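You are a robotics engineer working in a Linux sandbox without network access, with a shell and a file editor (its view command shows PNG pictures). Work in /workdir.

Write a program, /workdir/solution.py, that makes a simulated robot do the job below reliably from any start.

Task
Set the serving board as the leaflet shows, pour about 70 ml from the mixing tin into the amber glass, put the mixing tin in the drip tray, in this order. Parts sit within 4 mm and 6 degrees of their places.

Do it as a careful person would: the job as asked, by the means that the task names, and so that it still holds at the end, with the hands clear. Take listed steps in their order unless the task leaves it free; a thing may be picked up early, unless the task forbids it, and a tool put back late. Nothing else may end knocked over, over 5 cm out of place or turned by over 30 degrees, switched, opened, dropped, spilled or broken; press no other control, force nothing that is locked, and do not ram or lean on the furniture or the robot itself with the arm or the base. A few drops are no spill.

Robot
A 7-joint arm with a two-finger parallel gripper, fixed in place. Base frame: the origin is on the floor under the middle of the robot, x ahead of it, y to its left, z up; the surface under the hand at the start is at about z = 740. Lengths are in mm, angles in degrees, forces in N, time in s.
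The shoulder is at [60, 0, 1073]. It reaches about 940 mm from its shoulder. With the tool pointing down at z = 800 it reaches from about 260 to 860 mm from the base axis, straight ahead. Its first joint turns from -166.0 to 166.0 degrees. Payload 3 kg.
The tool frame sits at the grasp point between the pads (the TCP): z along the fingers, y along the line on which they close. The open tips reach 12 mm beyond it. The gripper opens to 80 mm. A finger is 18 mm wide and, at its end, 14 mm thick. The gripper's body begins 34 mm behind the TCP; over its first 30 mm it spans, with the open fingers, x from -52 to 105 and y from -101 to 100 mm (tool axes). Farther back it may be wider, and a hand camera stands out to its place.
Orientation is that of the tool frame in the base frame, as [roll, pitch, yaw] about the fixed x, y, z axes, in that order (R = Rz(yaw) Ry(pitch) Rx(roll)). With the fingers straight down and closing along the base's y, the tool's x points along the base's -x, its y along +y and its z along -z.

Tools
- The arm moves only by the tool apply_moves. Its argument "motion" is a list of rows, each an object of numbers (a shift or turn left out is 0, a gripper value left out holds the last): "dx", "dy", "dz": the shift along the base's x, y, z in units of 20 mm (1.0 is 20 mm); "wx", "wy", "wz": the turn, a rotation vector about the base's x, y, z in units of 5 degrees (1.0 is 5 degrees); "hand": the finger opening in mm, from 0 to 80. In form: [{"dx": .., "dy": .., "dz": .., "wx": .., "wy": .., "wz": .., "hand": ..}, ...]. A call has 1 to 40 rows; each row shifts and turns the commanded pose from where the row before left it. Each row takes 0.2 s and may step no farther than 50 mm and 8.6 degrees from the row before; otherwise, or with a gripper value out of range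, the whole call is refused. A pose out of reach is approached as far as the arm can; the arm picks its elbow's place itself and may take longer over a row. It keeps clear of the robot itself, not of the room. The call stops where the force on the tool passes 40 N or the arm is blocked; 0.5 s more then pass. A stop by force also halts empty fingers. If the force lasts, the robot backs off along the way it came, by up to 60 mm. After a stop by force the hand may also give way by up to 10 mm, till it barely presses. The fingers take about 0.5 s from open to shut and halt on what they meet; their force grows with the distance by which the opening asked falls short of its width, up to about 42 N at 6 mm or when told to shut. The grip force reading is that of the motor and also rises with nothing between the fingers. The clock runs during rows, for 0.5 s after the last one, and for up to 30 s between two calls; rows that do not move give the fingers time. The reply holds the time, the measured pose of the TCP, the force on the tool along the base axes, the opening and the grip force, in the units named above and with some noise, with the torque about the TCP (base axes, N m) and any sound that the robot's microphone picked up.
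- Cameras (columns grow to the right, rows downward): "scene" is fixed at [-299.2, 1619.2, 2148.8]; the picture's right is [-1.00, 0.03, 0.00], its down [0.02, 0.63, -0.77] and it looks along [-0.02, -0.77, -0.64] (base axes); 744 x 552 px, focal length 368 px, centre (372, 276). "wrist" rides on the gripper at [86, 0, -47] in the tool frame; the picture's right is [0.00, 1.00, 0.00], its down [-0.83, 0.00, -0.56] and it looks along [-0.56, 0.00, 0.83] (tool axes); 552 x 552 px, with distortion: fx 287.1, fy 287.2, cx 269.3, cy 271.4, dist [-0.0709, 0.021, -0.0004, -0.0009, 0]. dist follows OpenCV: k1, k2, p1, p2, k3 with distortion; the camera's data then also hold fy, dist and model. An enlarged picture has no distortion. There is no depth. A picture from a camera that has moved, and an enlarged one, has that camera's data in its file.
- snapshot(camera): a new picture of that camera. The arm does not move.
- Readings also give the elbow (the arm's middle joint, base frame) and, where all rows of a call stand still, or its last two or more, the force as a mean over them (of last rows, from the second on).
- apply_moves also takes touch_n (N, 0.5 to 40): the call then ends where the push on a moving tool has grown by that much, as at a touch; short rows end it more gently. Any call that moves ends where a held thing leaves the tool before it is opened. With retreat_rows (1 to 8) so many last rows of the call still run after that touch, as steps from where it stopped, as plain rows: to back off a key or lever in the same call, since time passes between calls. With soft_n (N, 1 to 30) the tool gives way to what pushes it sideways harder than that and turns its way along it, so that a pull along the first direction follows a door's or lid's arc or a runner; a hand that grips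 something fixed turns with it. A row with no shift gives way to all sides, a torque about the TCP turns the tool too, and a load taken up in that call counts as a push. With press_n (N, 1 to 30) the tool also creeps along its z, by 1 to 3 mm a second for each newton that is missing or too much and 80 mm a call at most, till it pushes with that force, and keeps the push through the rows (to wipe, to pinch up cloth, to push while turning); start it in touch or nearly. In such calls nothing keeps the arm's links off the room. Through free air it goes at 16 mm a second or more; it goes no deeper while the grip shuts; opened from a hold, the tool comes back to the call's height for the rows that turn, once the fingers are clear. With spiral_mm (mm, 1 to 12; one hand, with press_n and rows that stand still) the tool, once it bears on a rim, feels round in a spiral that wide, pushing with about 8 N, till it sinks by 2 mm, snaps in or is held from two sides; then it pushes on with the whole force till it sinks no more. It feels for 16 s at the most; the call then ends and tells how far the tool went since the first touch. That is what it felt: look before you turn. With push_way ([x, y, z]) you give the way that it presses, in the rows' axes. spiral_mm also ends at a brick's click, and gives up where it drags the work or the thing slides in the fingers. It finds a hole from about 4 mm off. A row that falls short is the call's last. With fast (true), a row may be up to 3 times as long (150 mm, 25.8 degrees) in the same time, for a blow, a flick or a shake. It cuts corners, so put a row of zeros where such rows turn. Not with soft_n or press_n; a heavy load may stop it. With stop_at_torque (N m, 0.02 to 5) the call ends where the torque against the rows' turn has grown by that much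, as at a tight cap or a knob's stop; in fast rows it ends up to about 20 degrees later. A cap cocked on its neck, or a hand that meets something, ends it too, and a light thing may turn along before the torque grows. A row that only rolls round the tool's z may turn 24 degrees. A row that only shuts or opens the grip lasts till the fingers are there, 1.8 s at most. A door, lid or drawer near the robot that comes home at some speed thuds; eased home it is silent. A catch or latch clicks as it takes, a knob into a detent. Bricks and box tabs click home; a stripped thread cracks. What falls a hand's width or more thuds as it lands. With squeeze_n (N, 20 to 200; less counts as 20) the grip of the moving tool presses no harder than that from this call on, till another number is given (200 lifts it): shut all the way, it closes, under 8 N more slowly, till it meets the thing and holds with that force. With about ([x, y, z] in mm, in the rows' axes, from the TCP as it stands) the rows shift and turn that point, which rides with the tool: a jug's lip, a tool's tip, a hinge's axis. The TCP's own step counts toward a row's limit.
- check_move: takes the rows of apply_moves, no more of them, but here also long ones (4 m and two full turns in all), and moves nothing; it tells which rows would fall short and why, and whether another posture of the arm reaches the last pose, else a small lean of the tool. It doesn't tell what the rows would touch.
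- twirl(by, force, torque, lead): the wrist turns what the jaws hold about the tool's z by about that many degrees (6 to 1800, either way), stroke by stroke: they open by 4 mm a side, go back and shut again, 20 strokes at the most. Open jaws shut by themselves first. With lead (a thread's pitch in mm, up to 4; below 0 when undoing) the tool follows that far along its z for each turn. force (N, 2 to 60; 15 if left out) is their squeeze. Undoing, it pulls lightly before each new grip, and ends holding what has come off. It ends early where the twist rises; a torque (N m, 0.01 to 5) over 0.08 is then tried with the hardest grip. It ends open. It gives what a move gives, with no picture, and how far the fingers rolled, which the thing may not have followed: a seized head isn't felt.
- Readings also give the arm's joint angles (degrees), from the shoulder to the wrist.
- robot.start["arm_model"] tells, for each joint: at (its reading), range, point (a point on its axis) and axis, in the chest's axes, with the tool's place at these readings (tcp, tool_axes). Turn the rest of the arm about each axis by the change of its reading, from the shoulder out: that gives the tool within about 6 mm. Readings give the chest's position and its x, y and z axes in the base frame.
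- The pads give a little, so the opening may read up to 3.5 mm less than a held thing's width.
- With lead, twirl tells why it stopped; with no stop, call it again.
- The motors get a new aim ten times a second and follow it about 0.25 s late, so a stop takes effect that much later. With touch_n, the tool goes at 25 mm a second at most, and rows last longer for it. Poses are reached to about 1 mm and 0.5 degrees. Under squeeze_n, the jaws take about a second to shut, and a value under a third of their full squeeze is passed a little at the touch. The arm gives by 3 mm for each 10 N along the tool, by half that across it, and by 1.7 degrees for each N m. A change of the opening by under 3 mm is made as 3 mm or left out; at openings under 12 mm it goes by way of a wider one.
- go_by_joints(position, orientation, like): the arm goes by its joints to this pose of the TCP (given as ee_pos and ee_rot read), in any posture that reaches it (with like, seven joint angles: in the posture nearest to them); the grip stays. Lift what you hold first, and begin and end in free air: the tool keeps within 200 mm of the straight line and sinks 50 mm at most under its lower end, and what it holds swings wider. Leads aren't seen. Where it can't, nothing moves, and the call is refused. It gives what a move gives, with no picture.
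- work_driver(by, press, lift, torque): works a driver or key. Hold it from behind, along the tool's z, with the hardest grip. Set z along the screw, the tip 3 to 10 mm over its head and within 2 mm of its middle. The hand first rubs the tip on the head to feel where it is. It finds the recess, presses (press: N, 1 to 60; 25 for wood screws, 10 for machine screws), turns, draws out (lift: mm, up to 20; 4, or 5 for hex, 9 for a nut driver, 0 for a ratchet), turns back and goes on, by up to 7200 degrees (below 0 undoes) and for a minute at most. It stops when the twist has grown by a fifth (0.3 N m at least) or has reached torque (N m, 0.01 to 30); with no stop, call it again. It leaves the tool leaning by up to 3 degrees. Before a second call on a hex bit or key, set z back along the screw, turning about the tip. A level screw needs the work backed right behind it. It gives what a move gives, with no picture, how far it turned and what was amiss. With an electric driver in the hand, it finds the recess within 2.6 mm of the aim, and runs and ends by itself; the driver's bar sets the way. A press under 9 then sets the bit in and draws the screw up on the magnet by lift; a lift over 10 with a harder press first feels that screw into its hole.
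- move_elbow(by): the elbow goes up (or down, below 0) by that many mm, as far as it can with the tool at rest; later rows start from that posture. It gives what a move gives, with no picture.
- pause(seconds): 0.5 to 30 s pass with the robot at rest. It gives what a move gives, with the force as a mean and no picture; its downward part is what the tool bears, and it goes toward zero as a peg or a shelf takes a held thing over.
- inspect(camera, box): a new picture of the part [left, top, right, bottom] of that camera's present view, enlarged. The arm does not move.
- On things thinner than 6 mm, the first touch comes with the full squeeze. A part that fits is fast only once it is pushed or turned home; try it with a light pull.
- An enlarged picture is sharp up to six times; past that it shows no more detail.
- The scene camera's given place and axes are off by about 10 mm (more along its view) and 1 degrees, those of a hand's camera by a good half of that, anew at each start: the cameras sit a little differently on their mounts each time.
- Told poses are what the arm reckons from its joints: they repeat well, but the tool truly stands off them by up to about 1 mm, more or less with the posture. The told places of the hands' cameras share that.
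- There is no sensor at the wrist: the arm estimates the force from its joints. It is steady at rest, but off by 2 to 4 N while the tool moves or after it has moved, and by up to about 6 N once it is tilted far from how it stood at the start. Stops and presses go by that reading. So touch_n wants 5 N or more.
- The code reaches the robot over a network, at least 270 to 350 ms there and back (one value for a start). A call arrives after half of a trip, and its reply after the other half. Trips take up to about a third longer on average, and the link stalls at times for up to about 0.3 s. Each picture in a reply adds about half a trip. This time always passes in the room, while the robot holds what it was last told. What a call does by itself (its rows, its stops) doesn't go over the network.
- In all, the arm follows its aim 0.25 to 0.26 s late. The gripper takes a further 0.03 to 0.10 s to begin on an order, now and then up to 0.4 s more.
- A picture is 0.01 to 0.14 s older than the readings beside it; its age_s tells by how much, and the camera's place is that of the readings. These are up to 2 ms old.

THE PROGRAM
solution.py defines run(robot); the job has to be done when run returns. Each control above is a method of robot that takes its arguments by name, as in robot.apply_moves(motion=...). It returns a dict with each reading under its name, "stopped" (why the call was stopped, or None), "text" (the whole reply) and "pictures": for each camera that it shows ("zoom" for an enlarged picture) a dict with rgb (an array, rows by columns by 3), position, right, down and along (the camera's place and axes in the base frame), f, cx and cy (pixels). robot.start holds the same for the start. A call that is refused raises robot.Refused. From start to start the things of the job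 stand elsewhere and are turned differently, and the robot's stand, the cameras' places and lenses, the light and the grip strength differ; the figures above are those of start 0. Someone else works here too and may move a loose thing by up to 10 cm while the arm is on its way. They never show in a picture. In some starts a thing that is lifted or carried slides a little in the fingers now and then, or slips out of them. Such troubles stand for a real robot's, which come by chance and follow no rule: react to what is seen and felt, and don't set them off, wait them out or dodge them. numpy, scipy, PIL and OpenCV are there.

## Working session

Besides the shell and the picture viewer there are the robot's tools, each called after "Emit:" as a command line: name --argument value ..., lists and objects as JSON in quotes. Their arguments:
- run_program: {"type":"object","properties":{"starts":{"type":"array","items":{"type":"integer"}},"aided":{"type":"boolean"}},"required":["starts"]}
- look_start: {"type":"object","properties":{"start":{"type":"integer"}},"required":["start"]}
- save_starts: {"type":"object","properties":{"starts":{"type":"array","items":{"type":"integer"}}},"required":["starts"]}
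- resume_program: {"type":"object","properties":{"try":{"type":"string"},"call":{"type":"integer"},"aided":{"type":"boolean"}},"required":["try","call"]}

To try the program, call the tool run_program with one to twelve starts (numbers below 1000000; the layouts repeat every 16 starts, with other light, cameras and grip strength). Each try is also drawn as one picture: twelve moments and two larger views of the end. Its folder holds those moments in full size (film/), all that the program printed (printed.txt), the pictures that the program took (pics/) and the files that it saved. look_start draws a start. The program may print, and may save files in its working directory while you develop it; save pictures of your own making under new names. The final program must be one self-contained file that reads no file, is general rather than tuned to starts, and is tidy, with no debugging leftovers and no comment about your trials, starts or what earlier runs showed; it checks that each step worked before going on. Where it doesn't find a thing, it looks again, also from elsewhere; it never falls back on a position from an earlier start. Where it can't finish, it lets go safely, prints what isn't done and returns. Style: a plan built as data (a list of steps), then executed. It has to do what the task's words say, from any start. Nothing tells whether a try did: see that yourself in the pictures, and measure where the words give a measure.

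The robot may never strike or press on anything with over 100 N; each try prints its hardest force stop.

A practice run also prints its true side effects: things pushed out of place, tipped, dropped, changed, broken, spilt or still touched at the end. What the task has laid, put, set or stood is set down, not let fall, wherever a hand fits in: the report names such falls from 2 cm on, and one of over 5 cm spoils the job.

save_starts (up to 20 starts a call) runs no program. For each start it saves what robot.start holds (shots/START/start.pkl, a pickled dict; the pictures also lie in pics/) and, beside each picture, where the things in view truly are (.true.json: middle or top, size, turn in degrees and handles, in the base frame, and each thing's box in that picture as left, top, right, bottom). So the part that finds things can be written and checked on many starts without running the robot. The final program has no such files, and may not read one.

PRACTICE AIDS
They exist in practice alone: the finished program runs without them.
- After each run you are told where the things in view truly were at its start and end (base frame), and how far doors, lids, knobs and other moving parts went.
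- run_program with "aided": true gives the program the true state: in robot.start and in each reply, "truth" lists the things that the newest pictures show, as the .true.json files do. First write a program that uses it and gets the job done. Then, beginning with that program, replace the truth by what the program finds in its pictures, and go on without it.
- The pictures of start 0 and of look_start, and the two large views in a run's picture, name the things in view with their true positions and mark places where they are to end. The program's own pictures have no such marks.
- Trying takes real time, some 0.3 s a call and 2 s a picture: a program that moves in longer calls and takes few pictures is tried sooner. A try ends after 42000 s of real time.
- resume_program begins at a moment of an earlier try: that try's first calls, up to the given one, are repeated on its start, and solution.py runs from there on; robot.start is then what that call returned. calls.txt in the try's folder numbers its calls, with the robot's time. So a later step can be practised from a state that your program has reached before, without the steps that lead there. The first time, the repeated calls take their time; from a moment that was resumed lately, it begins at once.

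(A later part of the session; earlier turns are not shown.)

```bash
cd /workdir; ls; ls src dev runs
```

```text
dev
pics
runs
shots
solution.py
src
start0
dev:
cal0.py
cal1.py
cams.py
cat.py
hand.py
m0.png
m1.png
m2.png
m3.png
meas.py
meas2.py
mech.py
mech2.py
mech3.py
mont.py
show.py
v.png
v1.png
v2.png
v3.png

runs:
002_start0
003_start0
004_start0
005_start0
006_start1
007_start1

src:
10_base.py
20_arm.py
30_room.py
```

```bash
cd /workdir; cat src/10_base.py src/20_arm.py src/30_room.py
```

```text
"""Sets the serving board, pours a measure from the mixing tin and puts the tin in the drip tray.

Lengths are in mm, angles in degrees and volumes in ml, all in the robot's base frame.
"""
import itertools
from dataclasses import dataclass, replace

import cv2
import numpy as np
from scipy.ndimage import gaussian_filter1d
from scipy.optimize import brentq, least_squares
from scipy.spatial.transform import Rotation

# ---------------------------------------------------------------------------------------------
# The parts
# ---------------------------------------------------------------------------------------------

TABLE = 740.0
BOARD_SIZE, BOARD_HEIGHT, RECESS_DEPTH = (260.0, 105.0), 24.0, 14.0
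RECESSES = {"end recess": ((-80.0, 10.0), 29.8),
            "middle recess": ((20.0, 10.0), 29.8),
            "small recess": ((93.0, 10.0), 22.9)}
LABEL_AT, LABEL_SIZE = (20.0, -37.5), (40.0, 14.0)
ICE_TRAY_SIZE, DRIP_TRAY_SIZE, TRAY_FLOOR, TRAY_HEIGHT = (185.0, 125.0), (106.0, 106.0), 4.0, 12.0
ICE = 29.0
GLASS_BORE, GLASS_FLOOR = 26.5, 10.0
TIN_BORE, TIN_FLOOR_BORE, TIN_FLOOR = 26.9, 22.9, 2.0
STRAINER_BAND, STRAINER_TOPPLE = 15.0, 51.0
# Round things: radius of the rim and its height over the foot.
ROUND = {"soda glass": (29.0, 140.0), "amber glass": (29.0, 140.0), "mixing tin": (28.0, 125.0),
         "lime": (26.0, 23.0), "strainer": (29.0, 45.0)}

UP = np.array([0.0, 0.0, 1.0])


class Trouble(Exception):
    """A step cannot be carried on as planned."""


def level(azimuth):
    """Level unit vectors toward the given azimuths."""
    a = np.radians(azimuth)
    return np.stack([np.cos(a), np.sin(a), np.zeros_like(a)], -1)


def azimuth_of(vector):
    vector = np.asarray(vector)
    return np.degrees(np.arctan2(vector[..., 1], vector[..., 0]))


def wrap(angle, period=360.0):
    return (angle + period / 2) % period - period / 2


def apart(a, b):
    """Level distance between two points."""
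    return float(np.hypot(a[0] - b[0], a[1] - b[1]))


def at_height(point, z):
    return np.array([point[0], point[1], z], float)


@dataclass
class Thing:
    """Where a thing is: the middle of its top face or rim, its turn and its axis."""
    top: np.ndarray
    yaw: float = 0.0
    axis: np.ndarray = None

    def __post_init__(self):
        self.top = np.asarray(self.top, float)
        self.axis = UP if self.axis is None else np.asarray(self.axis, float)

    @property
    def tilt(self):
        return float(np.degrees(np.arccos(np.clip(self.axis[2], -1, 1))))

    def point(self, offsets):
        """Points of the top face, from their offsets along and across the thing."""
        return self.top + np.asarray(offsets, float) @ level(np.array([self.yaw, self.yaw + 90]))


# ---------------------------------------------------------------------------------------------
# The arm
# ---------------------------------------------------------------------------------------------

OPEN = 80.0
TIP = 12.0
CAMERA_AT = np.array([85.7, 0.0, -46.6])
CAMERA_LEAN = 34.2


def tool_axes(heading, lean):
    """Tool frames that close level, with the camera toward `heading` and raised by `lean`."""
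    heading, lean = np.broadcast_arrays(np.asarray(heading, float), np.radians(lean))
    ahead, cos, sin = level(heading), np.cos(lean)[..., None], np.sin(lean)[..., None]
    return np.stack([ahead * cos + UP * sin, level(heading - 90), ahead * sin - UP * cos], -1)


@dataclass
class Pose:
    point: np.ndarray
    heading: float
    lean: float

    @property
    def axes(self):
        return tool_axes(self.heading, self.lean)

    def shifted(self, by):
        return replace(self, point=self.point + by)

    def raised_to(self, z):
        return replace(self, point=at_height(self.point, z))


class Linkage:
    """The arm's joints, to tell beforehand how easily poses are reached."""

    def __init__(self, start):
        model = start["arm_model"]
        chest, turn = np.array(start["chest position"]), np.array(start["chest axes"])
        self.zero, self.range = np.array(model["at"]), np.array(model["range"])
        self.points = chest + np.array(model["point"]) @ turn
        self.axes = np.array(model["axis"]) @ turn
        self.axes /= np.linalg.norm(self.axes, axis=1, keepdims=True)
        self.tcp = chest + np.array(model["tcp"]) @ turn
        self.tool = (np.array(model["tool_axes"]) @ turn).T
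        self.shoulder = self.points[0]

    def bearing(self, point):
        return azimuth_of(point - self.shoulder)

    def unwound(self, point, heading):
        """The heading as a number on the stretch that the last joint can turn through."""
        middle = self.bearing(point) + 180 - self.range[6].mean()
        return middle + wrap(heading - middle)

    def forward(self, angles):
        turn, shift = np.tile(np.eye(3), (len(angles), 1, 1)), np.zeros((len(angles), 3))
        points, axes = [], []
        for point, axis, change in zip(self.points, self.axes, np.radians(angles - self.zero).T):
            points.append(turn @ point + shift)
            axes.append(turn @ axis)
            turn = turn @ Rotation.from_rotvec(change[:, None] * axis).as_matrix()
            shift = points[-1] - turn @ point
        return turn @ self.tcp + shift, turn @ self.tool, np.stack(points, 1), np.stack(axes, 1)

    def solve(self, points, headings, leans):
        """For each pose: the degrees left before a stop or a stretch, and the joints' places."""
        goal, bearing = tool_axes(headings, leans), self.bearing(points)
        angles = np.tile([0.0, 15.0, 0.0, 105.0, 0.0, 60.0, 0.0], (len(points), 1))
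        angles[:, 0], angles[:, 6] = bearing, bearing + 180 - self.unwound(points, headings)
        for _ in range(24):
            tcp, tool, joints, axes = self.forward(angles)
            twist = Rotation.from_matrix(goal @ tool.transpose(0, 2, 1)).as_rotvec()
            error = np.hstack([points - tcp, 300 * twist])
            jacobian = np.concatenate([np.cross(axes, tcp[:, None] - joints), 300 * axes], 2)
            jacobian[:, 2] *= 0.3
            normal = jacobian.transpose(0, 2, 1) @ jacobian + 400 * np.eye(6)
            step = np.degrees(jacobian @ np.linalg.solve(normal, error[..., None]))[..., 0]
            step[:, 2] *= 0.3
            angles += step / np.maximum(1, abs(step).max(1, keepdims=True) / 20)
        room = np.minimum(angles - self.range[:, 0], self.range[:, 1] - angles).min(1)
        room = np.minimum(room, np.minimum(angles[:, 3] - 36, angles[:, 5]))
        return np.where(np.linalg.norm(error, axis=1) < 3, room, -90), joints


class Arm:
    """Moves the tool along straight, eased lines and keeps the latest readings."""

    def __init__(self, robot):
        self.robot, self.linkage, self.reading = robot, Linkage(robot.start), robot.start
        self.aim = self.measured()

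    def measured(self):
        turn = Rotation.from_euler("xyz", self.reading["ee_rot"], degrees=True)
        return np.array(self.reading["ee_pos"], float), turn.as_matrix()

    def as_pose(self, point, axes):
        heading = float(self.linkage.unwound(point, azimuth_of(axes[:, 1]) + 90))
        return Pose(point, heading, float(np.degrees(np.arctan2(axes[2, 0], -axes[2, 2]))))

    @property
    def pose(self):
        return self.as_pose(*self.aim)

    @property
    def point(self):
        return self.measured()[0]

    @property
    def opening(self):
        return self.reading["opening"]

    def line(self, start, goal, speed, spin):
        turn = self.linkage.unwound(goal.point, goal.heading)
        turn -= self.linkage.unwound(start.point, start.heading)
        way, tip = goal.point - start.point, goal.lean - start.lean
        seconds = max(np.linalg.norm(way) / speed, np.hypot(turn, tip) / spin)
        count = max(1, int(np.ceil(seconds * 5 * np.pi / 2)))
        shares = (1 - np.cos(np.pi * np.arange(1, count + 1) / count)) / 2
        return [Pose(start.point + s * way, start.heading + s * turn, start.lean + s * tip)
                for s in shares]

    def follow(self, poses, **options):
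        """Runs through the poses, one row each. Returns why it stopped early, or None."""
        for first in range(0, len(poses), 40):
            rows, (point, axes) = [], self.aim
            for pose in poses[first:first + 40]:
                turn = Rotation.from_matrix(pose.axes @ axes.T).as_rotvec(degrees=True)
                values = np.r_[(pose.point - point) / 20, turn / 5].tolist()
                rows.append(dict(zip(("dx", "dy", "dz", "wx", "wy", "wz"), values)))
                point, axes = pose.point, pose.axes
            self.reading = self.robot.apply_moves(motion=rows, **options)
            self.aim = point, axes
            if self.reading["stopped"] or np.linalg.norm(self.point - point) > 5:
                self.aim = self.measured()
                return self.reading["stopped"] or "the arm fell short"
        return None

    def move(self, *goals, speed=230.0, spin=40.0):
        """Moves through free air, by way of each of the goals."""
        path, start = [], self.pose
        for goal in goals:
            path += self.line(start, goal, speed, spin)
            start = goal
        stopped = self.follow(path)
        if stopped:
            raise Trouble(f"a move ended early ({stopped})")

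    def travel(self, goal, height, **pace):
        """Goes up to at least `height`, across, and straight down to the goal."""
        here = self.pose
        height = max(height, min(here.point[2], goal.point[2]))
        self.move(here.raised_to(max(height, here.point[2])),
                  goal.raised_to(max(height, goal.point[2])), goal, **pace)

    def settle(self, goal):
        """Takes out what the arm lags behind its aim."""
        self.move(goal)
        for _ in range(2):
            miss = goal.point - self.point
            if np.hypot(*miss[:2]) < 0.35:
                break
            self.follow([self.pose.shifted(miss)])

    def feel_down(self, z, step=4.0, force=6.0):
        """Sinks to the height z. Returns whether it touched something on the way."""
        here = self.pose
        count = max(1, int(np.ceil((here.point[2] - z) / step)))
        heights = np.linspace(here.point[2], z, count + 1)[1:]
        return self.follow([here.raised_to(h) for h in heights], touch_n=force) is not None

    def press_down(self, force, spiral, seconds=1.0):
        rows = [{"dz": 0.0}] * int(seconds * 5)
        self.reading = self.robot.apply_moves(motion=rows, press_n=force, spiral_mm=spiral,
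                                              push_way=[0.0, 0.0, -1.0])
        self.aim = self.measured()

    def grip(self, opening, **options):
        self.reading = self.robot.apply_moves(motion=[{"hand": float(opening)}], **options)

    def wait(self, seconds):
        self.reading = self.robot.pause(seconds=seconds)


# ---------------------------------------------------------------------------------------------
# Room for the hand
# ---------------------------------------------------------------------------------------------

def box_skin(xs, ys, zs, pitch=14.0):
    """Points over the surface of a box."""
    ticks = [np.linspace(a, b, int(np.ceil((b - a) / pitch)) + 1) for a, b in (xs, ys, zs)]
    grid = np.stack(np.meshgrid(*ticks), -1).reshape(-1, 3)
    return grid[((grid == grid.min(0)) | (grid == grid.max(0))).any(1)]


HAND_SKIN = np.vstack([box_skin((-22, 22), (-103, 103), (-60, -34)),
                       box_skin((-27, 27), (-104, 104), (-111, -70), 28.0),
                       box_skin((-53, -30), (-17, 17), (-84, -47)),
                       box_skin((79, 108), (-14, 14), (-85, -52)),
                       box_skin((30, 79), (-6, 6), (-98, -72), 26.0),
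                       box_skin((-38, 38), (-90, -44), (-150, -113), 26.0)])


def finger_skin(opening):
    half = opening / 2
    one = np.vstack([box_skin((-9, 9), (half, half + 15), (-6, TIP), 9.0),
                     box_skin((-11, 11), (half + 10, half + 27), (-34, -18))])
    return np.vstack([one, one * [1, -1, 1]])


class HeightMap:
    """How high the table is built over, on a level grid."""
    CELL, HALF = 2.0, 620.0

    def __init__(self, middle):
        self.corner, self.size = np.array(middle[:2]) - self.HALF, int(2 * self.HALF / self.CELL)
        self.heights = np.zeros((self.size, self.size), np.float32)

    def cells(self, points):
        cells = np.rint((np.asarray(points)[..., :2] - self.corner) / self.CELL)
        return np.clip(cells, 0, self.size - 1).astype(np.int32)

    def points(self, z):
        x, y = np.meshgrid(*(start + self.CELL * np.arange(self.size) for start in self.corner))
        return np.stack([x, y, np.full_like(x, z)], -1)

    def covered(self, outline):
        mask = np.zeros(self.heights.shape, np.uint8)
        return cv2.fillConvexPoly(mask, cv2.convexHull(self.cells(outline)), 1) > 0

    def build(self, mask, z):
        self.heights[mask] = np.maximum(self.heights[mask], z)

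    def clearance(self, points):
        """The distance from each point to the nearest thing on the table."""
        cells = self.cells(points)
        index, nearest = cells[..., 1] * self.size + cells[..., 0], np.float32(200.0 ** 2)
        z = points[..., 2].astype(np.float32)
        for top in np.unique(self.heights)[1:]:
            free = (self.heights < top).astype(np.uint8)
            beside = cv2.distanceTransform(free, cv2.DIST_L2, 5).ravel() * self.CELL
            nearest = np.minimum(nearest, beside[index] ** 2 + np.maximum(z - top, 0) ** 2)
        return np.sqrt(nearest)


def rate_poses(linkage, room, points, headings, leans, opening, lift_to, load=None):
    """Rates poses that are come to from above, by free room and by ease of reach.

    The rating is below zero where a pose is unfit. `load` holds points of a thing in the hand.
    """
    shape = np.broadcast_shapes(np.shape(points)[:-1], np.shape(headings), np.shape(leans))
    points = np.broadcast_to(points, shape + (3,)).reshape(-1, 3)
    headings, leans = (np.broadcast_to(a, shape).ravel() for a in (headings, leans))
    ease, joints = linkage.solve(points, headings, leans)
    lifted = np.c_[points[:, :2], np.maximum(points[:, 2], lift_to)]
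    ease = np.minimum(ease, linkage.solve(lifted, headings, leans)[0])
    axes = tool_axes(headings, leans).transpose(0, 2, 1)
    body = HAND_SKIN if load is None else np.vstack([HAND_SKIN, load])
    skin = points[:, None] + np.vstack([body, finger_skin(opening)]) @ axes
    wrist = points[:, None] + np.outer([-140, -180, -220, -260], UP) @ axes
    shares = np.linspace(0, 1, 7)[:, None]
    forearm = joints[:, 4, None] + shares * (joints[:, 3] - joints[:, 4])[:, None]
    radii = np.r_[np.zeros(skin.shape[1]), np.full(4, 50.0), np.full(7, 80.0)]
    free = (room.clearance(np.concatenate([skin, wrist, forearm], 1)) - radii).min(1)
    free = np.minimum(free, skin[:, :len(body), 2].min(1) - TABLE - TRAY_HEIGHT)
    rating = np.minimum(free - 2, 1.5 * (ease - 2))
    return (np.minimum(rating, 14) + 0.15 * np.clip(rating - 14, 0, 40)).reshape(shape)
```

```bash
cd /workdir; cat dev/mech.py; echo -------; cat dev/mech3.py; echo ------; cat dev/cal0.py; echo -----; cat dev/meas2.py; echo ----; cat dev/show.py
```

```text
# mechanics test with the truth
import pickle,time
NAMES={'serving board':'board','garnish lime':'lime','cone strainer':'strainer'}
def run(robot):
    arm=Arm(robot); K=arm.linkage; log=[]; T={}; ice=[]
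    def upd(r):
        I=[t for t in r['truth'] if t['name']=='ice block']
        for t in r['truth']:
            if 'centre' in t and t['name']!='ice block': T[NAMES.get(t['name'],t['name'])]=t
            elif 'top' in t: T['drips']=t
        if I: ice[:]=I
    upd(robot.start)
    def snap(tag,P=None,size=130):
        if P is None: r=robot.snapshot(camera='wrist')
        else:
            p,R=arm.measured(); C=R@np.array([[0,1,0],[-.8268,0,-.5625],[-.5625,0,.8268]]).T; d=(P-p-R@CAMERA_AT)@C
            w=min(270,287*size/2/d[2]); u=np.clip(269+287*d[:2]/d[2],w,552-w)
            r=robot.inspect(camera='wrist',box=[int(u[0]-w),int(u[1]-w),int(u[0]+w),int(u[1]+w)])
        log.append({**arm.reading,**r,'tag':tag}); upd(r)
    def say(tag,name=None):
        r=arm.reading; upd(r); t=T.get(name)
        print(f"{r['t']:.0f} {tag}",r['ee_pos'],r['contact_force'],r['opening'],r['gripper_force'],r['stopped'],(t['centre'],t['yaw'],t['tilt']) if t else '',[l for l in r['text'].split('\n') if l.split(':')[0] not in ('t','ee_pos','ee_rot','contact_force','ft_torque','opening','gripper_force','joint angles','elbow','chest position','chest axes',"joints allow a turn about the tool's z of",'mean force')])
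    def top(n): t=T[n]; return np.array(t['centre'])+[0,0,t['size'][2]/2]
    def room(*skip):
        H=HeightMap(T['board']['centre'])
        for n,t in T.items():
            if n in skip or 'centre' not in t: continue
            th=Thing(t['centre'],t['yaw']); a,b=t['size'][0]/2,t['size'][1]/2
            o=th.top+a*level(np.arange(0,360,20.)) if a==b or n=='strainer' else th.point([[a,b],[-a,b],[-a,-b],[a,-b]])
            if n=='leaflet': o=th.point([[a,b],[-a,b],[-a,-30],[a,-30]])
            H.build(H.covered(o),t['foot_top_z'][1])
        return H
    def board(): return Thing(top('board'),T['board']['yaw'])
    def plan(name,a,b,leans,h1=None,h2=None,opening=80,skip=(),lift=1050,dl=0):
        h1=np.arange(0,360,15.) if h1 is None else h1; h2=np.arange(0,360,15.) if h2 is None else h2; leans=np.array(leans,float)[:,None]
        t=time.time()
        r1=rate_poses(K,room(name),a,h1,leans,opening,lift); r2=rate_poses(K,room(name,*skip),b,h2,leans+dl,opening,lift)
        r1=r1-.002*abs(wrap(h1-K.bearing(a)-180)); r2=r2-.002*abs(wrap(h2-K.bearing(b)-180))
        i=np.argmax(np.minimum(r1.max(1),r2.max(1))-.08*abs(leans[:,0]))
        print('plan',name,leans[i],r1[i].max(),r2[i].max(),h1[r1[i].argmax()],h2[r2[i].argmax()],round(time.time()-t,1))
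        return Pose(a,h1[r1[i].argmax()],leans[i,0]),Pose(b,h2[r2[i].argmax()],(leans+dl)[i,0])
    def pick(name,a,opening,hover,lift):
        arm.grip(opening,squeeze_n=200); arm.travel(a.shifted(UP*(hover+90)),1020); snap(name+' far',a.point); say('far',name)
        arm.move(a.shifted(UP*hover)); snap(name+' near',a.point); say('near',name)
        arm.feel_down(a.point[2]); say('down',name); arm.grip(0); say('grip',name); snap(name+' grip')
        arm.move(a.raised_to(lift),speed=150); snap(name+' lifted'); say('lifted',name)
    try:
        B=np.array(T['board']['centre']) if 'board' in T else None
        az=K.bearing(B); r=min(600,apart(B,K.shoulder)); C=at_height(K.shoulder+r*level(az),1220)
        for da,dr,dt,lean in [(180,-60,0,15),(90,0,-150,10),(270,0,150,10),(0,60,0,34),(130,-40,100,-5),(230,-40,-100,34)]:
            p=C+dr*level(az)+dt*level(az+90)-tool_axes(az+da,lean)@CAMERA_AT
            print('survey',K.solve(p[None],np.array([az+da]),np.array([lean]))[0]); arm.move(Pose(p,az+da,lean)); snap('survey')
        for name,rec in (('soda glass','end recess'),('amber glass','middle recess')):
            b=board().point(RECESSES[rec][0])+UP*(140-14-12)
            a,b=plan(name,top(name)-UP*12,b,range(-30,41,10),skip=['board'])
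            pick(name,a,80,34,1050)
            arm.travel(b.shifted(UP*80),1050); snap(name+' over'); arm.settle(b.shifted(UP*18)); snap(name+' hover',b.point-UP*120); say('hover',name); print(b.point)
            arm.feel_down(b.point[2]-4,2); say('touch',name)
            if arm.point[2]>b.point[2]+5: arm.press_down(8,4); say('spiral',name)
            arm.grip(80); say('released',name); arm.move(arm.pose.shifted(UP*110)); snap(name+' placed',b.point); say('placed',name); say('board','board')
        todo=[t for t in [r for r in log if sum(t['name']=='ice block' for t in r['truth'])==6][-1]['truth'] if t['name']=='ice block']
        for k,t in enumerate(todo):
            g='amber glass' if k<3 else 'soda glass'
            a,b=plan('ice',np.array(t['centre'])+UP*(14.5+3),top(g)+UP*17,range(-30,41,10),t['yaw']+np.arange(0,360,90.),board().yaw+np.arange(0,360,90.),44,[g],1020)
            pick('ice',a,44,20,1020)
            arm.travel(b.shifted(UP*80),1020); snap('ice over',top(g)); arm.settle(b.shifted(UP*24)); arm.feel_down(b.point[2]); say('in'); arm.grip(44); say('released')
            arm.move(replace(b,lean=34.,point=top(g)+UP*150-tool_axes(b.heading,34.)@CAMERA_AT)); snap('ice placed',top(g),80)
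            print(board().yaw,T[g]['centre'],[(t['centre'],t['yaw'],t['tilt']) for t in ice if apart(t['centre'],top(g))<60])
        a,b=plan('lime',top('lime')+UP*4,board().point(RECESSES['small recess'][0])+UP*16,range(-30,41,10),skip=['board'],opening=70,lift=1020)
        pick('lime',a,70,20,1020)
        arm.travel(b.shifted(UP*80),1020); snap('lime over',b.point); arm.settle(b.shifted(UP*12)); arm.feel_down(b.point[2]-4,2); say('touch','lime'); print(b.point); arm.grip(70); arm.move(arm.pose.shifted(UP*100)); snap('lime placed',b.point); say('placed','lime')
        if T['strainer']['tilt']<10:
            a,b=plan('strainer',top('strainer')-UP*3,top('amber glass')+UP*12,range(-30,41,10),skip=['amber glass'],lift=1020)
            pick('strainer',a,80,25,1020)
            arm.travel(b.shifted(UP*100),1020); snap('strainer over',b.point); arm.settle(b.shifted(UP*20)); arm.feel_down(b.point[2]-8,2); say('touch','strainer'); print(b.point); arm.grip(80); arm.move(arm.pose.shifted(UP*100)); snap('strainer placed',b.point); say('placed','strainer')
        L=40.
        a,b=plan('mixing tin',top('mixing tin')-UP*10,np.array(T['drips']['top'])+UP*115,[L],skip=['drip tray'])
        arm.travel(replace(a,lean=34.,point=top('mixing tin')+UP*190-tool_axes(a.heading,34.)@CAMERA_AT),1020); snap('tin above',top('mixing tin'),80)
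        pick('mixing tin',a,80,34,1070); snap('tin level',arm.point,80)
        G=top('amber glass')+UP*15
        def pp(h,th,extra=0):
            lip=G-8*level(h)+UP*(8+21*np.tan(np.radians(92-max(th,40)))+extra)
            return Pose(lip-tool_axes(h,L-th)@(tool_axes(0,L).T@[28,0,10]),h,L-th)
        hs=np.arange(0,360,15.); load=(np.vstack([r*level(np.arange(0,360,30.))+UP*z for r,z in((24,-115),(26,-60))]))@tool_axes(0,L)
        rt=np.min([rate_poses(K,room('mixing tin','amber glass','strainer'),np.array([pp(h,th).point for h in hs]),hs,L-th,56,1050,load) for th in (45,65,88)],0)
        h=hs[rt.argmax()]; print('pour',rt.round(0),h)
        arm.move(replace(pp(h,45).raised_to(1070),lean=L),speed=120,spin=30); arm.move(pp(h,45).raised_to(1070),pp(h,45),speed=100,spin=20); snap('pour 45'); say('45','mixing tin')
        last=45
        for th in (60,66,70,73,76,79):
            arm.follow([pp(h,x) for x in np.arange(last+1,th+.1,1.)]); snap(f'pour {th}'); arm.wait(3); say(str(th),'mixing tin'); snap(f'pour {th} late',arm.point,110); last=th
        arm.follow([pp(h,x) for x in np.arange(last-2,44,-2.)]); snap('back 45',arm.point,110)
        arm.move(pp(h,45).raised_to(1070),replace(pp(h,45).raised_to(1070),lean=L),speed=100,spin=20); snap('tin level',arm.point,80)
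        arm.travel(b.shifted(UP*20),1070,speed=150); arm.feel_down(b.point[2]-5,2); say('touch','mixing tin'); arm.grip(80); arm.move(arm.pose.raised_to(1020)); snap('tin placed',b.point); say('placed','mixing tin')
        for da in (180,130,230):
            hd=K.bearing(G)+da; arm.travel(Pose(G+UP*90+260*level(hd)-tool_axes(hd,-25.)@CAMERA_AT,hd,-25.),1020); snap('glass side',G-UP*80,200)
        print(log[-1]['truth'])
    finally: pickle.dump(log,open('log.pkl','wb'))
-------
import pickle,time
def run(robot):
    robot.start['arm_model']=pickle.load(open('/workdir/shots/1/start.pkl','rb'))['arm_model']
    arm=Arm(robot); K=arm.linkage; log=[]; t0=[time.time()]
    def say(tag):
        r=arm.reading; print(tag,r['t'],r['ee_pos'],r['ee_rot'],r['stopped'],[(t['centre'],t['tilt']) for t in r['truth'] if t['name']=='mixing tin'],'real',round(time.time()-t0[0],1)); t0[0]=time.time()
    def snap(tag,P=None,size=130):
        if P is None: r=robot.snapshot(camera='wrist')
        else:
            p,R=arm.measured(); C=R@np.array([[0,1,0],[-.8268,0,-.5625],[-.5625,0,.8268]]).T; d=(P-p-R@CAMERA_AT)@C
            w=min(270,287*size/2/d[2]); u=np.clip(269+287*d[:2]/d[2],w,552-w)
            r=robot.inspect(camera='wrist',box=[int(u[0]-w),int(u[1]-w),int(u[0]+w),int(u[1]+w)])
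        log.append({**arm.reading,**r,'tag':tag}); say('pic '+tag)
    L=40.;h=45.;G=np.array([314,487,906.5])
    def pp(h,th):
        lip=G-6*level(h)+UP*(5+23*np.tan(np.radians(92-max(th,40))))
        return Pose(lip-tool_axes(h,L-th)@(tool_axes(0,L).T@[28,0,10]),h,L-th)
    arm.move(pp(h,45)); arm.follow([pp(h,x) for x in np.arange(47,64,2.)]); say('64'); snap('pour 63')
    arm.follow([pp(h,x) for x in np.r_[np.arange(64,81.1,1.),[81]*10,80,78,75,71,66,60,55,50,47,45]]); say('poured'); snap('back 45')
    arm.wait(2); say('wait')
    arm.move(pp(h,45).raised_to(1070),replace(pp(h,45).raised_to(1070),lean=L),speed=100,spin=20); say('up'); snap('tin level',arm.point,80)
    arm.travel(Pose(np.array([538,378,880.]),300,L),1070,speed=150); say('over'); arm.feel_down(854,2); arm.grip(80); arm.move(arm.pose.raised_to(1020)); say('placed')
    for da in (180,):
        hd=K.bearing(G)+da; arm.travel(Pose(G+UP*90+260*level(hd)-tool_axes(hd,-25.)@CAMERA_AT,hd,-25.),1020); snap('glass side',G-UP*80,200); snap('all')
    pickle.dump(log,open('log.pkl','wb'))
------
import pickle,numpy as np,cv2,time,itertools,sys
from scipy.spatial.transform import Rotation as Ro
from scipy.optimize import least_squares
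np.set_printoptions(precision=3,suppress=True,linewidth=200)
class View:
    def __init__(s,p):
        s.rgb=p['rgb']; s.c0=np.array(p['position'],float)
        s.R0=Ro.from_matrix(np.array([p['right'],p['down'],p['along']]).T).as_matrix()
        s.K=np.array([[p['f'],0,p['cx']],[0,p.get('fy',p['f']),p['cy']],[0,0,1.]])
        s.dist=np.array(p.get('dist',np.zeros(5)),float); s.set(np.zeros(6))
    def set(s,x):
        s.R=s.R0@Ro.from_rotvec(np.radians(x[3:6])).as_matrix(); s.c=s.c0+s.R0@x[:3]
    def proj(s,P):
        d=(np.asarray(P,float)-s.c)@s.R; x=d[...,0]/d[...,2]; y=d[...,1]/d[...,2]; r=x*x+y*y
        k1,k2,p1,p2,k3=s.dist; g=1+r*(k1+r*(k2+r*k3))
        return np.stack([s.K[0,0]*(x*g+2*p1*x*y+p2*(r+2*x*x))+s.K[0,2],s.K[1,1]*(y*g+p1*(r+2*y*y)+2*p2*x*y)+s.K[1,2]],-1)+OFF
    def norm(s,uv):
        n=cv2.undistortPointsIter(np.asarray(uv,float).reshape(-1,1,2)-OFF,s.K,s.dist,None,None,(3,30,1e-9))[:,0]
        return np.c_[n,np.ones(len(n))]
    def rect(s,ctr,half,res,yaw=0):
        a=np.arange(-half[0],half[0]+1e-6,res);b=np.arange(-half[1],half[1]+1e-6,res); c,sn=np.cos(np.radians(yaw)),np.sin(np.radians(yaw))
        P=np.array(ctr)+a[None,:,None]*[c,sn,0]+b[::-1,None,None]*[-sn,c,0]
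        uv=s.proj(P).astype(np.float32); return cv2.remap(s.rgb,uv[...,0],uv[...,1],cv2.INTER_CUBIC)
OFF=-0.5
def calib(V,verbose=True):
    sift=cv2.SIFT_create(contrastThreshold=0.02,enable_precise_upscale=True); F=[]
    for v in V:
        k,d=sift.detectAndCompute(cv2.cvtColor(v.rgb,cv2.COLOR_RGB2GRAY),None)
        F.append((v.norm([p.pt for p in k]),d))
    M=[]
    for i,j in itertools.combinations(range(len(V)),2):
        m=[(a.queryIdx,a.trainIdx) for a,b in cv2.BFMatcher().knnMatch(F[i][1],F[j][1],k=2) if a.distance<0.75*b.distance]
        if len(m)<10: continue
        m=np.array(m); a,b=F[i][0][m[:,0]],F[j][0][m[:,1]]
        k=np.linalg.norm(a-b,axis=1)>0.02
        M.append((i,j,a[k],b[k]))
    def res(x):
        for v in V: v.set(x)
        out=[]
        for i,j,a,b in M:
            t=V[j].c-V[i].c; A=a@V[i].R.T; B=b@V[j].R.T
            la=np.cross(t,B)@V[i].R; lb=np.cross(t,A)@V[j].R
            out.append((la*a).sum(1)/np.sqrt((la[:,:2]**2).sum(1)+(lb[:,:2]**2).sum(1))*287)
        return np.concatenate(out)
    x=np.zeros(6)
    for sc in (4,1.5,0.5):
        x=least_squares(res,x,loss='cauchy',f_scale=sc).x
        r=res(x)
    if verbose: print(x,len(r),np.median(abs(r)),(abs(r)<1).mean())
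    return x
if __name__=='__main__':
    log=pickle.load(open('runs/004_start0/log.pkl','rb'))
    for r in log:
        if 'wrist' in r['pictures']:
            v=View(r['pictures']['wrist']);R=Ro.from_euler('xyz',r['ee_rot'],degrees=True).as_matrix()
            print(r['tag'],R.T@(v.c0-r['ee_pos']),R.T@v.R0[:,2])
    for OFF in (0,-0.5):
      for tags in (['cal'],['cal','start','leaf','board','tin','soda','amber','tray','ice']):
        V=[View(r['pictures']['wrist']) for r in log if r['tag'] in tags and 'wrist' in r['pictures']]
        t=time.time();x=calib(V);print(time.time()-t)
-----
import sys; sys.path.insert(0,'dev')
from meas import *
l6=pickle.load(open('runs/006_start1/log.pkl','rb')); l7=pickle.load(open('runs/007_start1/log.pkl','rb'))
X=calib([View(r['pictures']['wrist']) for r in l6 if r['tag']=='survey'])
def W(r):
    v=View(list(r['pictures'].values())[0]); v.set(X); return v
def vol(h): r=22.9+4*h/123; return np.pi/3*h*(r*r+r*22.9+22.9**2)/1000
def lev(v,c,arc):
    c,r,e=fit([v],c,27.5,3,-1); print('rim',c,r,e)
    c=v.c+(c-v.c)*27.96/r
    ang=np.radians(np.arange(*arc,4.)); ds=np.arange(30,125,.1)
    P=c+(26.9-4*ds/123)[None,:,None]*np.stack([np.cos(ang),np.sin(ang),0*ang],-1)[:,None]-ds[None,:,None]*[0,0,1]
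    uv=v.proj(P).astype(np.float32); p=cv2.remap(v.rgb,uv[...,0],uv[...,1],cv2.INTER_LINEAR).astype(float)
    y=np.log((p[...,0]+p[...,1])/2+8)-np.log(p[...,2]+8); d=ds[gaussian_filter1d(y,8,axis=1,order=1).argmax(1)]
    print(c,np.percentile(d,[10,50,90]),vol(123-np.median(d)))
lev(W(l6[68]),[161,459,865],(0,360)); lev(W(l6[69]),[161,459,865],(120,240)); lev(W(l6[70]),[161,459,865],(120,240))
for i,h in((1,0),(16,45)): lev(W(l7[i]),np.array(l7[i]['ee_pos'])+[0,0,10],(h+130,h+230))
G=np.array([314,487,0.]); ims=[]
for i in (18,19,20):
    v=W(l7[i]); a=np.arctan2(*(v.c-G)[1::-1])+np.radians(np.arange(-70,70,.4)); z=np.arange(860,745,-.2)
    P=G+26.5*np.stack([np.cos(a),np.sin(a),0*a],-1)[None]+z[:,None,None]*[0,0,1]
    uv=v.proj(P).astype(np.float32); im=cv2.remap(v.rgb,uv[...,0],uv[...,1],cv2.INTER_CUBIC); im[::50,::4]=255; ims.append(im)
Image.fromarray(np.hstack(ims)).save('dev/v.png')
def held(th):
    z=np.linspace(0,123,600); r=22.9+4*z/123; t=np.radians(th)
    x0=np.clip((26.9-(123-z)/np.tan(t))/r,-1,1)
    return (r*r*(np.arccos(x0)-x0*np.sqrt(1-x0*x0))).mean()*123/1000
print([(th,round(held(th),1)) for th in (60,64,66,68,70,73,76,77,78,79,80,82,84)])
----
import sys,pickle,re,numpy as np,cv2
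from PIL import Image
log=pickle.load(open(sys.argv[1]+'/log.pkl','rb')); cols=int(sys.argv[3]); sc=float(sys.argv[4]) if len(sys.argv)>4 else 1
ims=[]
for i,r in enumerate(log):
    if re.search(sys.argv[2],r.get('tag','')) and r['pictures']:
        im=np.zeros((552,552,3),np.uint8); a=list(r['pictures'].values())[-1]['rgb'][::-1,::-1][:552,:552]; im[:a.shape[0],:a.shape[1]]=a
        im=cv2.resize(im,None,fx=sc,fy=sc,interpolation=cv2.INTER_AREA); cv2.putText(im,f"{i} {r['tag']}",(4,16),0,.5,(255,0,255),1); ims.append(im)
while len(ims)%cols: ims.append(0*ims[0])
Image.fromarray(np.vstack([np.hstack(ims[k:k+cols]) for k in range(0,len(ims),cols)])).save('dev/v.png')
```

Emit:
resume_program --try "007_start1" --call 232 --aided true

```text
start 1: the program ran to its end; ended at 463 s after 15 calls; force stops 0; side effects: serve lime broken; spilled 74 ml or g; something was spilt; picture: runs/008_start1/film.png
truly, at the start (base frame, mm): serving board middle [294.0, 494.0, 752.0], turned -44.0 degrees; amber glass middle [437.0, 513.0, 810.0], turned 166.0 degrees; soda glass middle [277.0, 720.0, 810.0], turned -124.0 degrees; ice block middle [21.0, 585.0, 758.0], turned -47.0 degrees; ice block middle [62.0, 541.0, 758.0], turned -47.0 degrees; ice block middle [65.0, 626.0, 758.0], turned -47.0 degrees; ice block middle [106.0, 582.0, 758.0], turned -47.0 degrees; ice block middle [109.0, 667.0, 758.0], turned -47.0 degrees; ice block middle [150.0, 623.0, 758.0], turned -47.0 degrees; cone strainer middle [409.0, 332.0, 762.0], turned 112.0 degrees; garnish lime middle [239.0, 346.0, 752.0], turned -57.0 degrees; mixing tin middle [161.0, 459.0, 803.0], turned -100.0 degrees; serve drips top [538.0, 378.0, 744.0], turned -46.0 degrees
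truly, at the end (base frame, mm): serving board middle [294.0, 494.0, 752.0], turned -44.0 degrees; amber glass middle [314.0, 487.0, 822.0], turned 76.0 degrees; soda glass middle [244.0, 556.0, 822.0], turned -5.0 degrees; ice block middle [245.0, 556.0, 778.0], turned -44.0 degrees; ice block middle [242.0, 559.0, 807.0], turned 47.0 degrees; ice block middle [243.0, 556.0, 836.0], turned -44.0 degrees; cone strainer middle [314.0, 487.0, 884.0], turned -126.0 degrees; garnish lime middle [370.0, 437.0, 764.0], turned -12.0 degrees; mixing tin middle [508.0, 383.0, 775.0], turned -140.0 degrees; serve drips top [538.0, 378.0, 744.0], turned -46.0 degrees; strainer rest middle [346.0, 276.0, 760.0], turned -45.0 degrees; whiskey stones box middle [453.0, 163.0, 753.0], turned -45.0 degrees; bitters box middle [530.0, 240.0, 756.0], turned -45.0 degrees; drip tray middle [538.0, 378.0, 746.0], turned -46.0 degrees; ice tray middle [86.0, 604.0, 744.0], turned -47.0 degrees; cane sugar box middle [511.0, 104.0, 755.0], turned -45.0 degrees
64 425.2 [294.6, 467.3, 945.1] [-179.8, 23.0, 45.0] None [([266.0, 436.0, 890.0], 32)] real 89.4
pic pour 63 425.2 [294.6, 467.3, 945.1] [-179.8, 23.0, 45.0] None [([266.0, 436.0, 890.0], 32)] real 10.7
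poured 434.2 [290.5, 463.5, 949.2] [-179.8, 5.2, 44.9] None [([285.0, 456.0, 880.0], 2)] real 206.9
pic back 45 434.2 [290.5, 463.5, 949.2] [-179.8, 5.2, 44.9] None [([285.0, 456.0, 880.0], 2)] real 2.0
wait 437.6 [290.6, 463.5, 949.3] [-179.7, 5.3, 44.9] None [([284.0, 456.0, 881.0], 2)] real 8.0
up 444.1 [291.1, 464.2, 1070.4] [-179.8, -39.7, 44.9] None [([314.0, 486.0, 1008.0], 32)] real 66.6
pic tin level 444.1 [291.1, 464.2, 1070.4] [-179.8, -39.7, 44.9] None [([314.0, 486.0, 1008.0], 32)] real 7.2
over 451.9 [538.7, 378.3, 880.4] [-179.7, -39.8, -59.9] None [([553.0, 353.0, 817.0], 30)] real 180.4
placed 456.9 [538.1, 377.9, 1019.7] [-179.8, -39.8, -59.9] None [([508.0, 383.0, 775.0], 82)] real 122.6
pic glass side 462.0 [238.0, 342.7, 990.1] [179.9, 25.2, -117.8] None [([508.0, 383.0, 775.0], 82)] real 60.4
pic all 462.0 [238.0, 342.7, 990.1] [179.9, 25.2, -117.8] None [([508.0, 383.0, 775.0], 82)] real 2.5
```

```bash
cd /workdir; ls runs/008_start1 runs/008_start1/*/ | head -60; cat runs/008_start1/printed.txt | head -30; tail -20 runs/008_start1/calls.txt | cut -c1-250; python dev/show.py runs/008_start1 . 3 0.8
```

```text
runs/008_start1:
calls.txt
film
film.png
log.pkl
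pics
printed.txt
solution.py

runs/008_start1/film/:
00_384s.png
01_384s.png
02_404s.png
03_404s.png
04_404s.png
05_426s.png
06_426s.png
07_452s.png
08_452s.png
09_452s.png
10_463s.png
11_463s.png

runs/008_start1/pics/:
275_wrist.json
275_wrist.png
278_wrist.json
278_wrist.png
281_zoom.json
281_zoom.png
288_zoom.json
288_zoom.png
289_wrist.json
289_wrist.png
64 425.2 [294.6, 467.3, 945.1] [-179.8, 23.0, 45.0] None [([266.0, 436.0, 890.0], 32)] real 89.4
pic pour 63 425.2 [294.6, 467.3, 945.1] [-179.8, 23.0, 45.0] None [([266.0, 436.0, 890.0], 32)] real 10.7
poured 434.2 [290.5, 463.5, 949.2] [-179.8, 5.2, 44.9] None [([285.0, 456.0, 880.0], 2)] real 206.9
pic back 45 434.2 [290.5, 463.5, 949.2] [-179.8, 5.2, 44.9] None [([285.0, 456.0, 880.0], 2)] real 2.0
wait 437.6 [290.6, 463.5, 949.3] [-179.7, 5.3, 44.9] None [([284.0, 456.0, 881.0], 2)] real 8.0
up 444.1 [291.1, 464.2, 1070.4] [-179.8, -39.7, 44.9] None [([314.0, 486.0, 1008.0], 32)] real 66.6
pic tin level 444.1 [291.1, 464.2, 1070.4] [-179.8, -39.7, 44.9] None [([314.0, 486.0, 1008.0], 32)] real 7.2
over 451.9 [538.7, 378.3, 880.4] [-179.7, -39.8, -59.9] None [([553.0, 353.0, 817.0], 30)] real 180.4
placed 456.9 [538.1, 377.9, 1019.7] [-179.8, -39.8, -59.9] None [([508.0, 383.0, 775.0], 82)] real 122.6
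pic glass side 462.0 [238.0, 342.7, 990.1] [179.9, 25.2, -117.8] None [([508.0, 383.0, 775.0], 82)] real 60.4
pic all 462.0 [238.0, 342.7, 990.1] [179.9, 25.2, -117.8] None [([508.0, 383.0, 775.0], 82)] real 2.5
228 408.5 s apply_moves
229 410.9 s apply_moves
230 411.3 s inspect
231 415.0 s apply_moves
232 421.4 s apply_moves
233 422.5 s apply_moves
234 425.2 s apply_moves
235 425.6 s snapshot
236 434.2 s apply_moves
237 434.6 s snapshot
238 437.6 s pause
239 444.1 s apply_moves
240 444.4 s inspect
241 451.9 s apply_moves
242 453.8 s apply_moves
243 455.0 s apply_moves
244 456.9 s apply_moves
245 462.0 s apply_moves
246 462.3 s inspect
247 462.9 s snapshot
```

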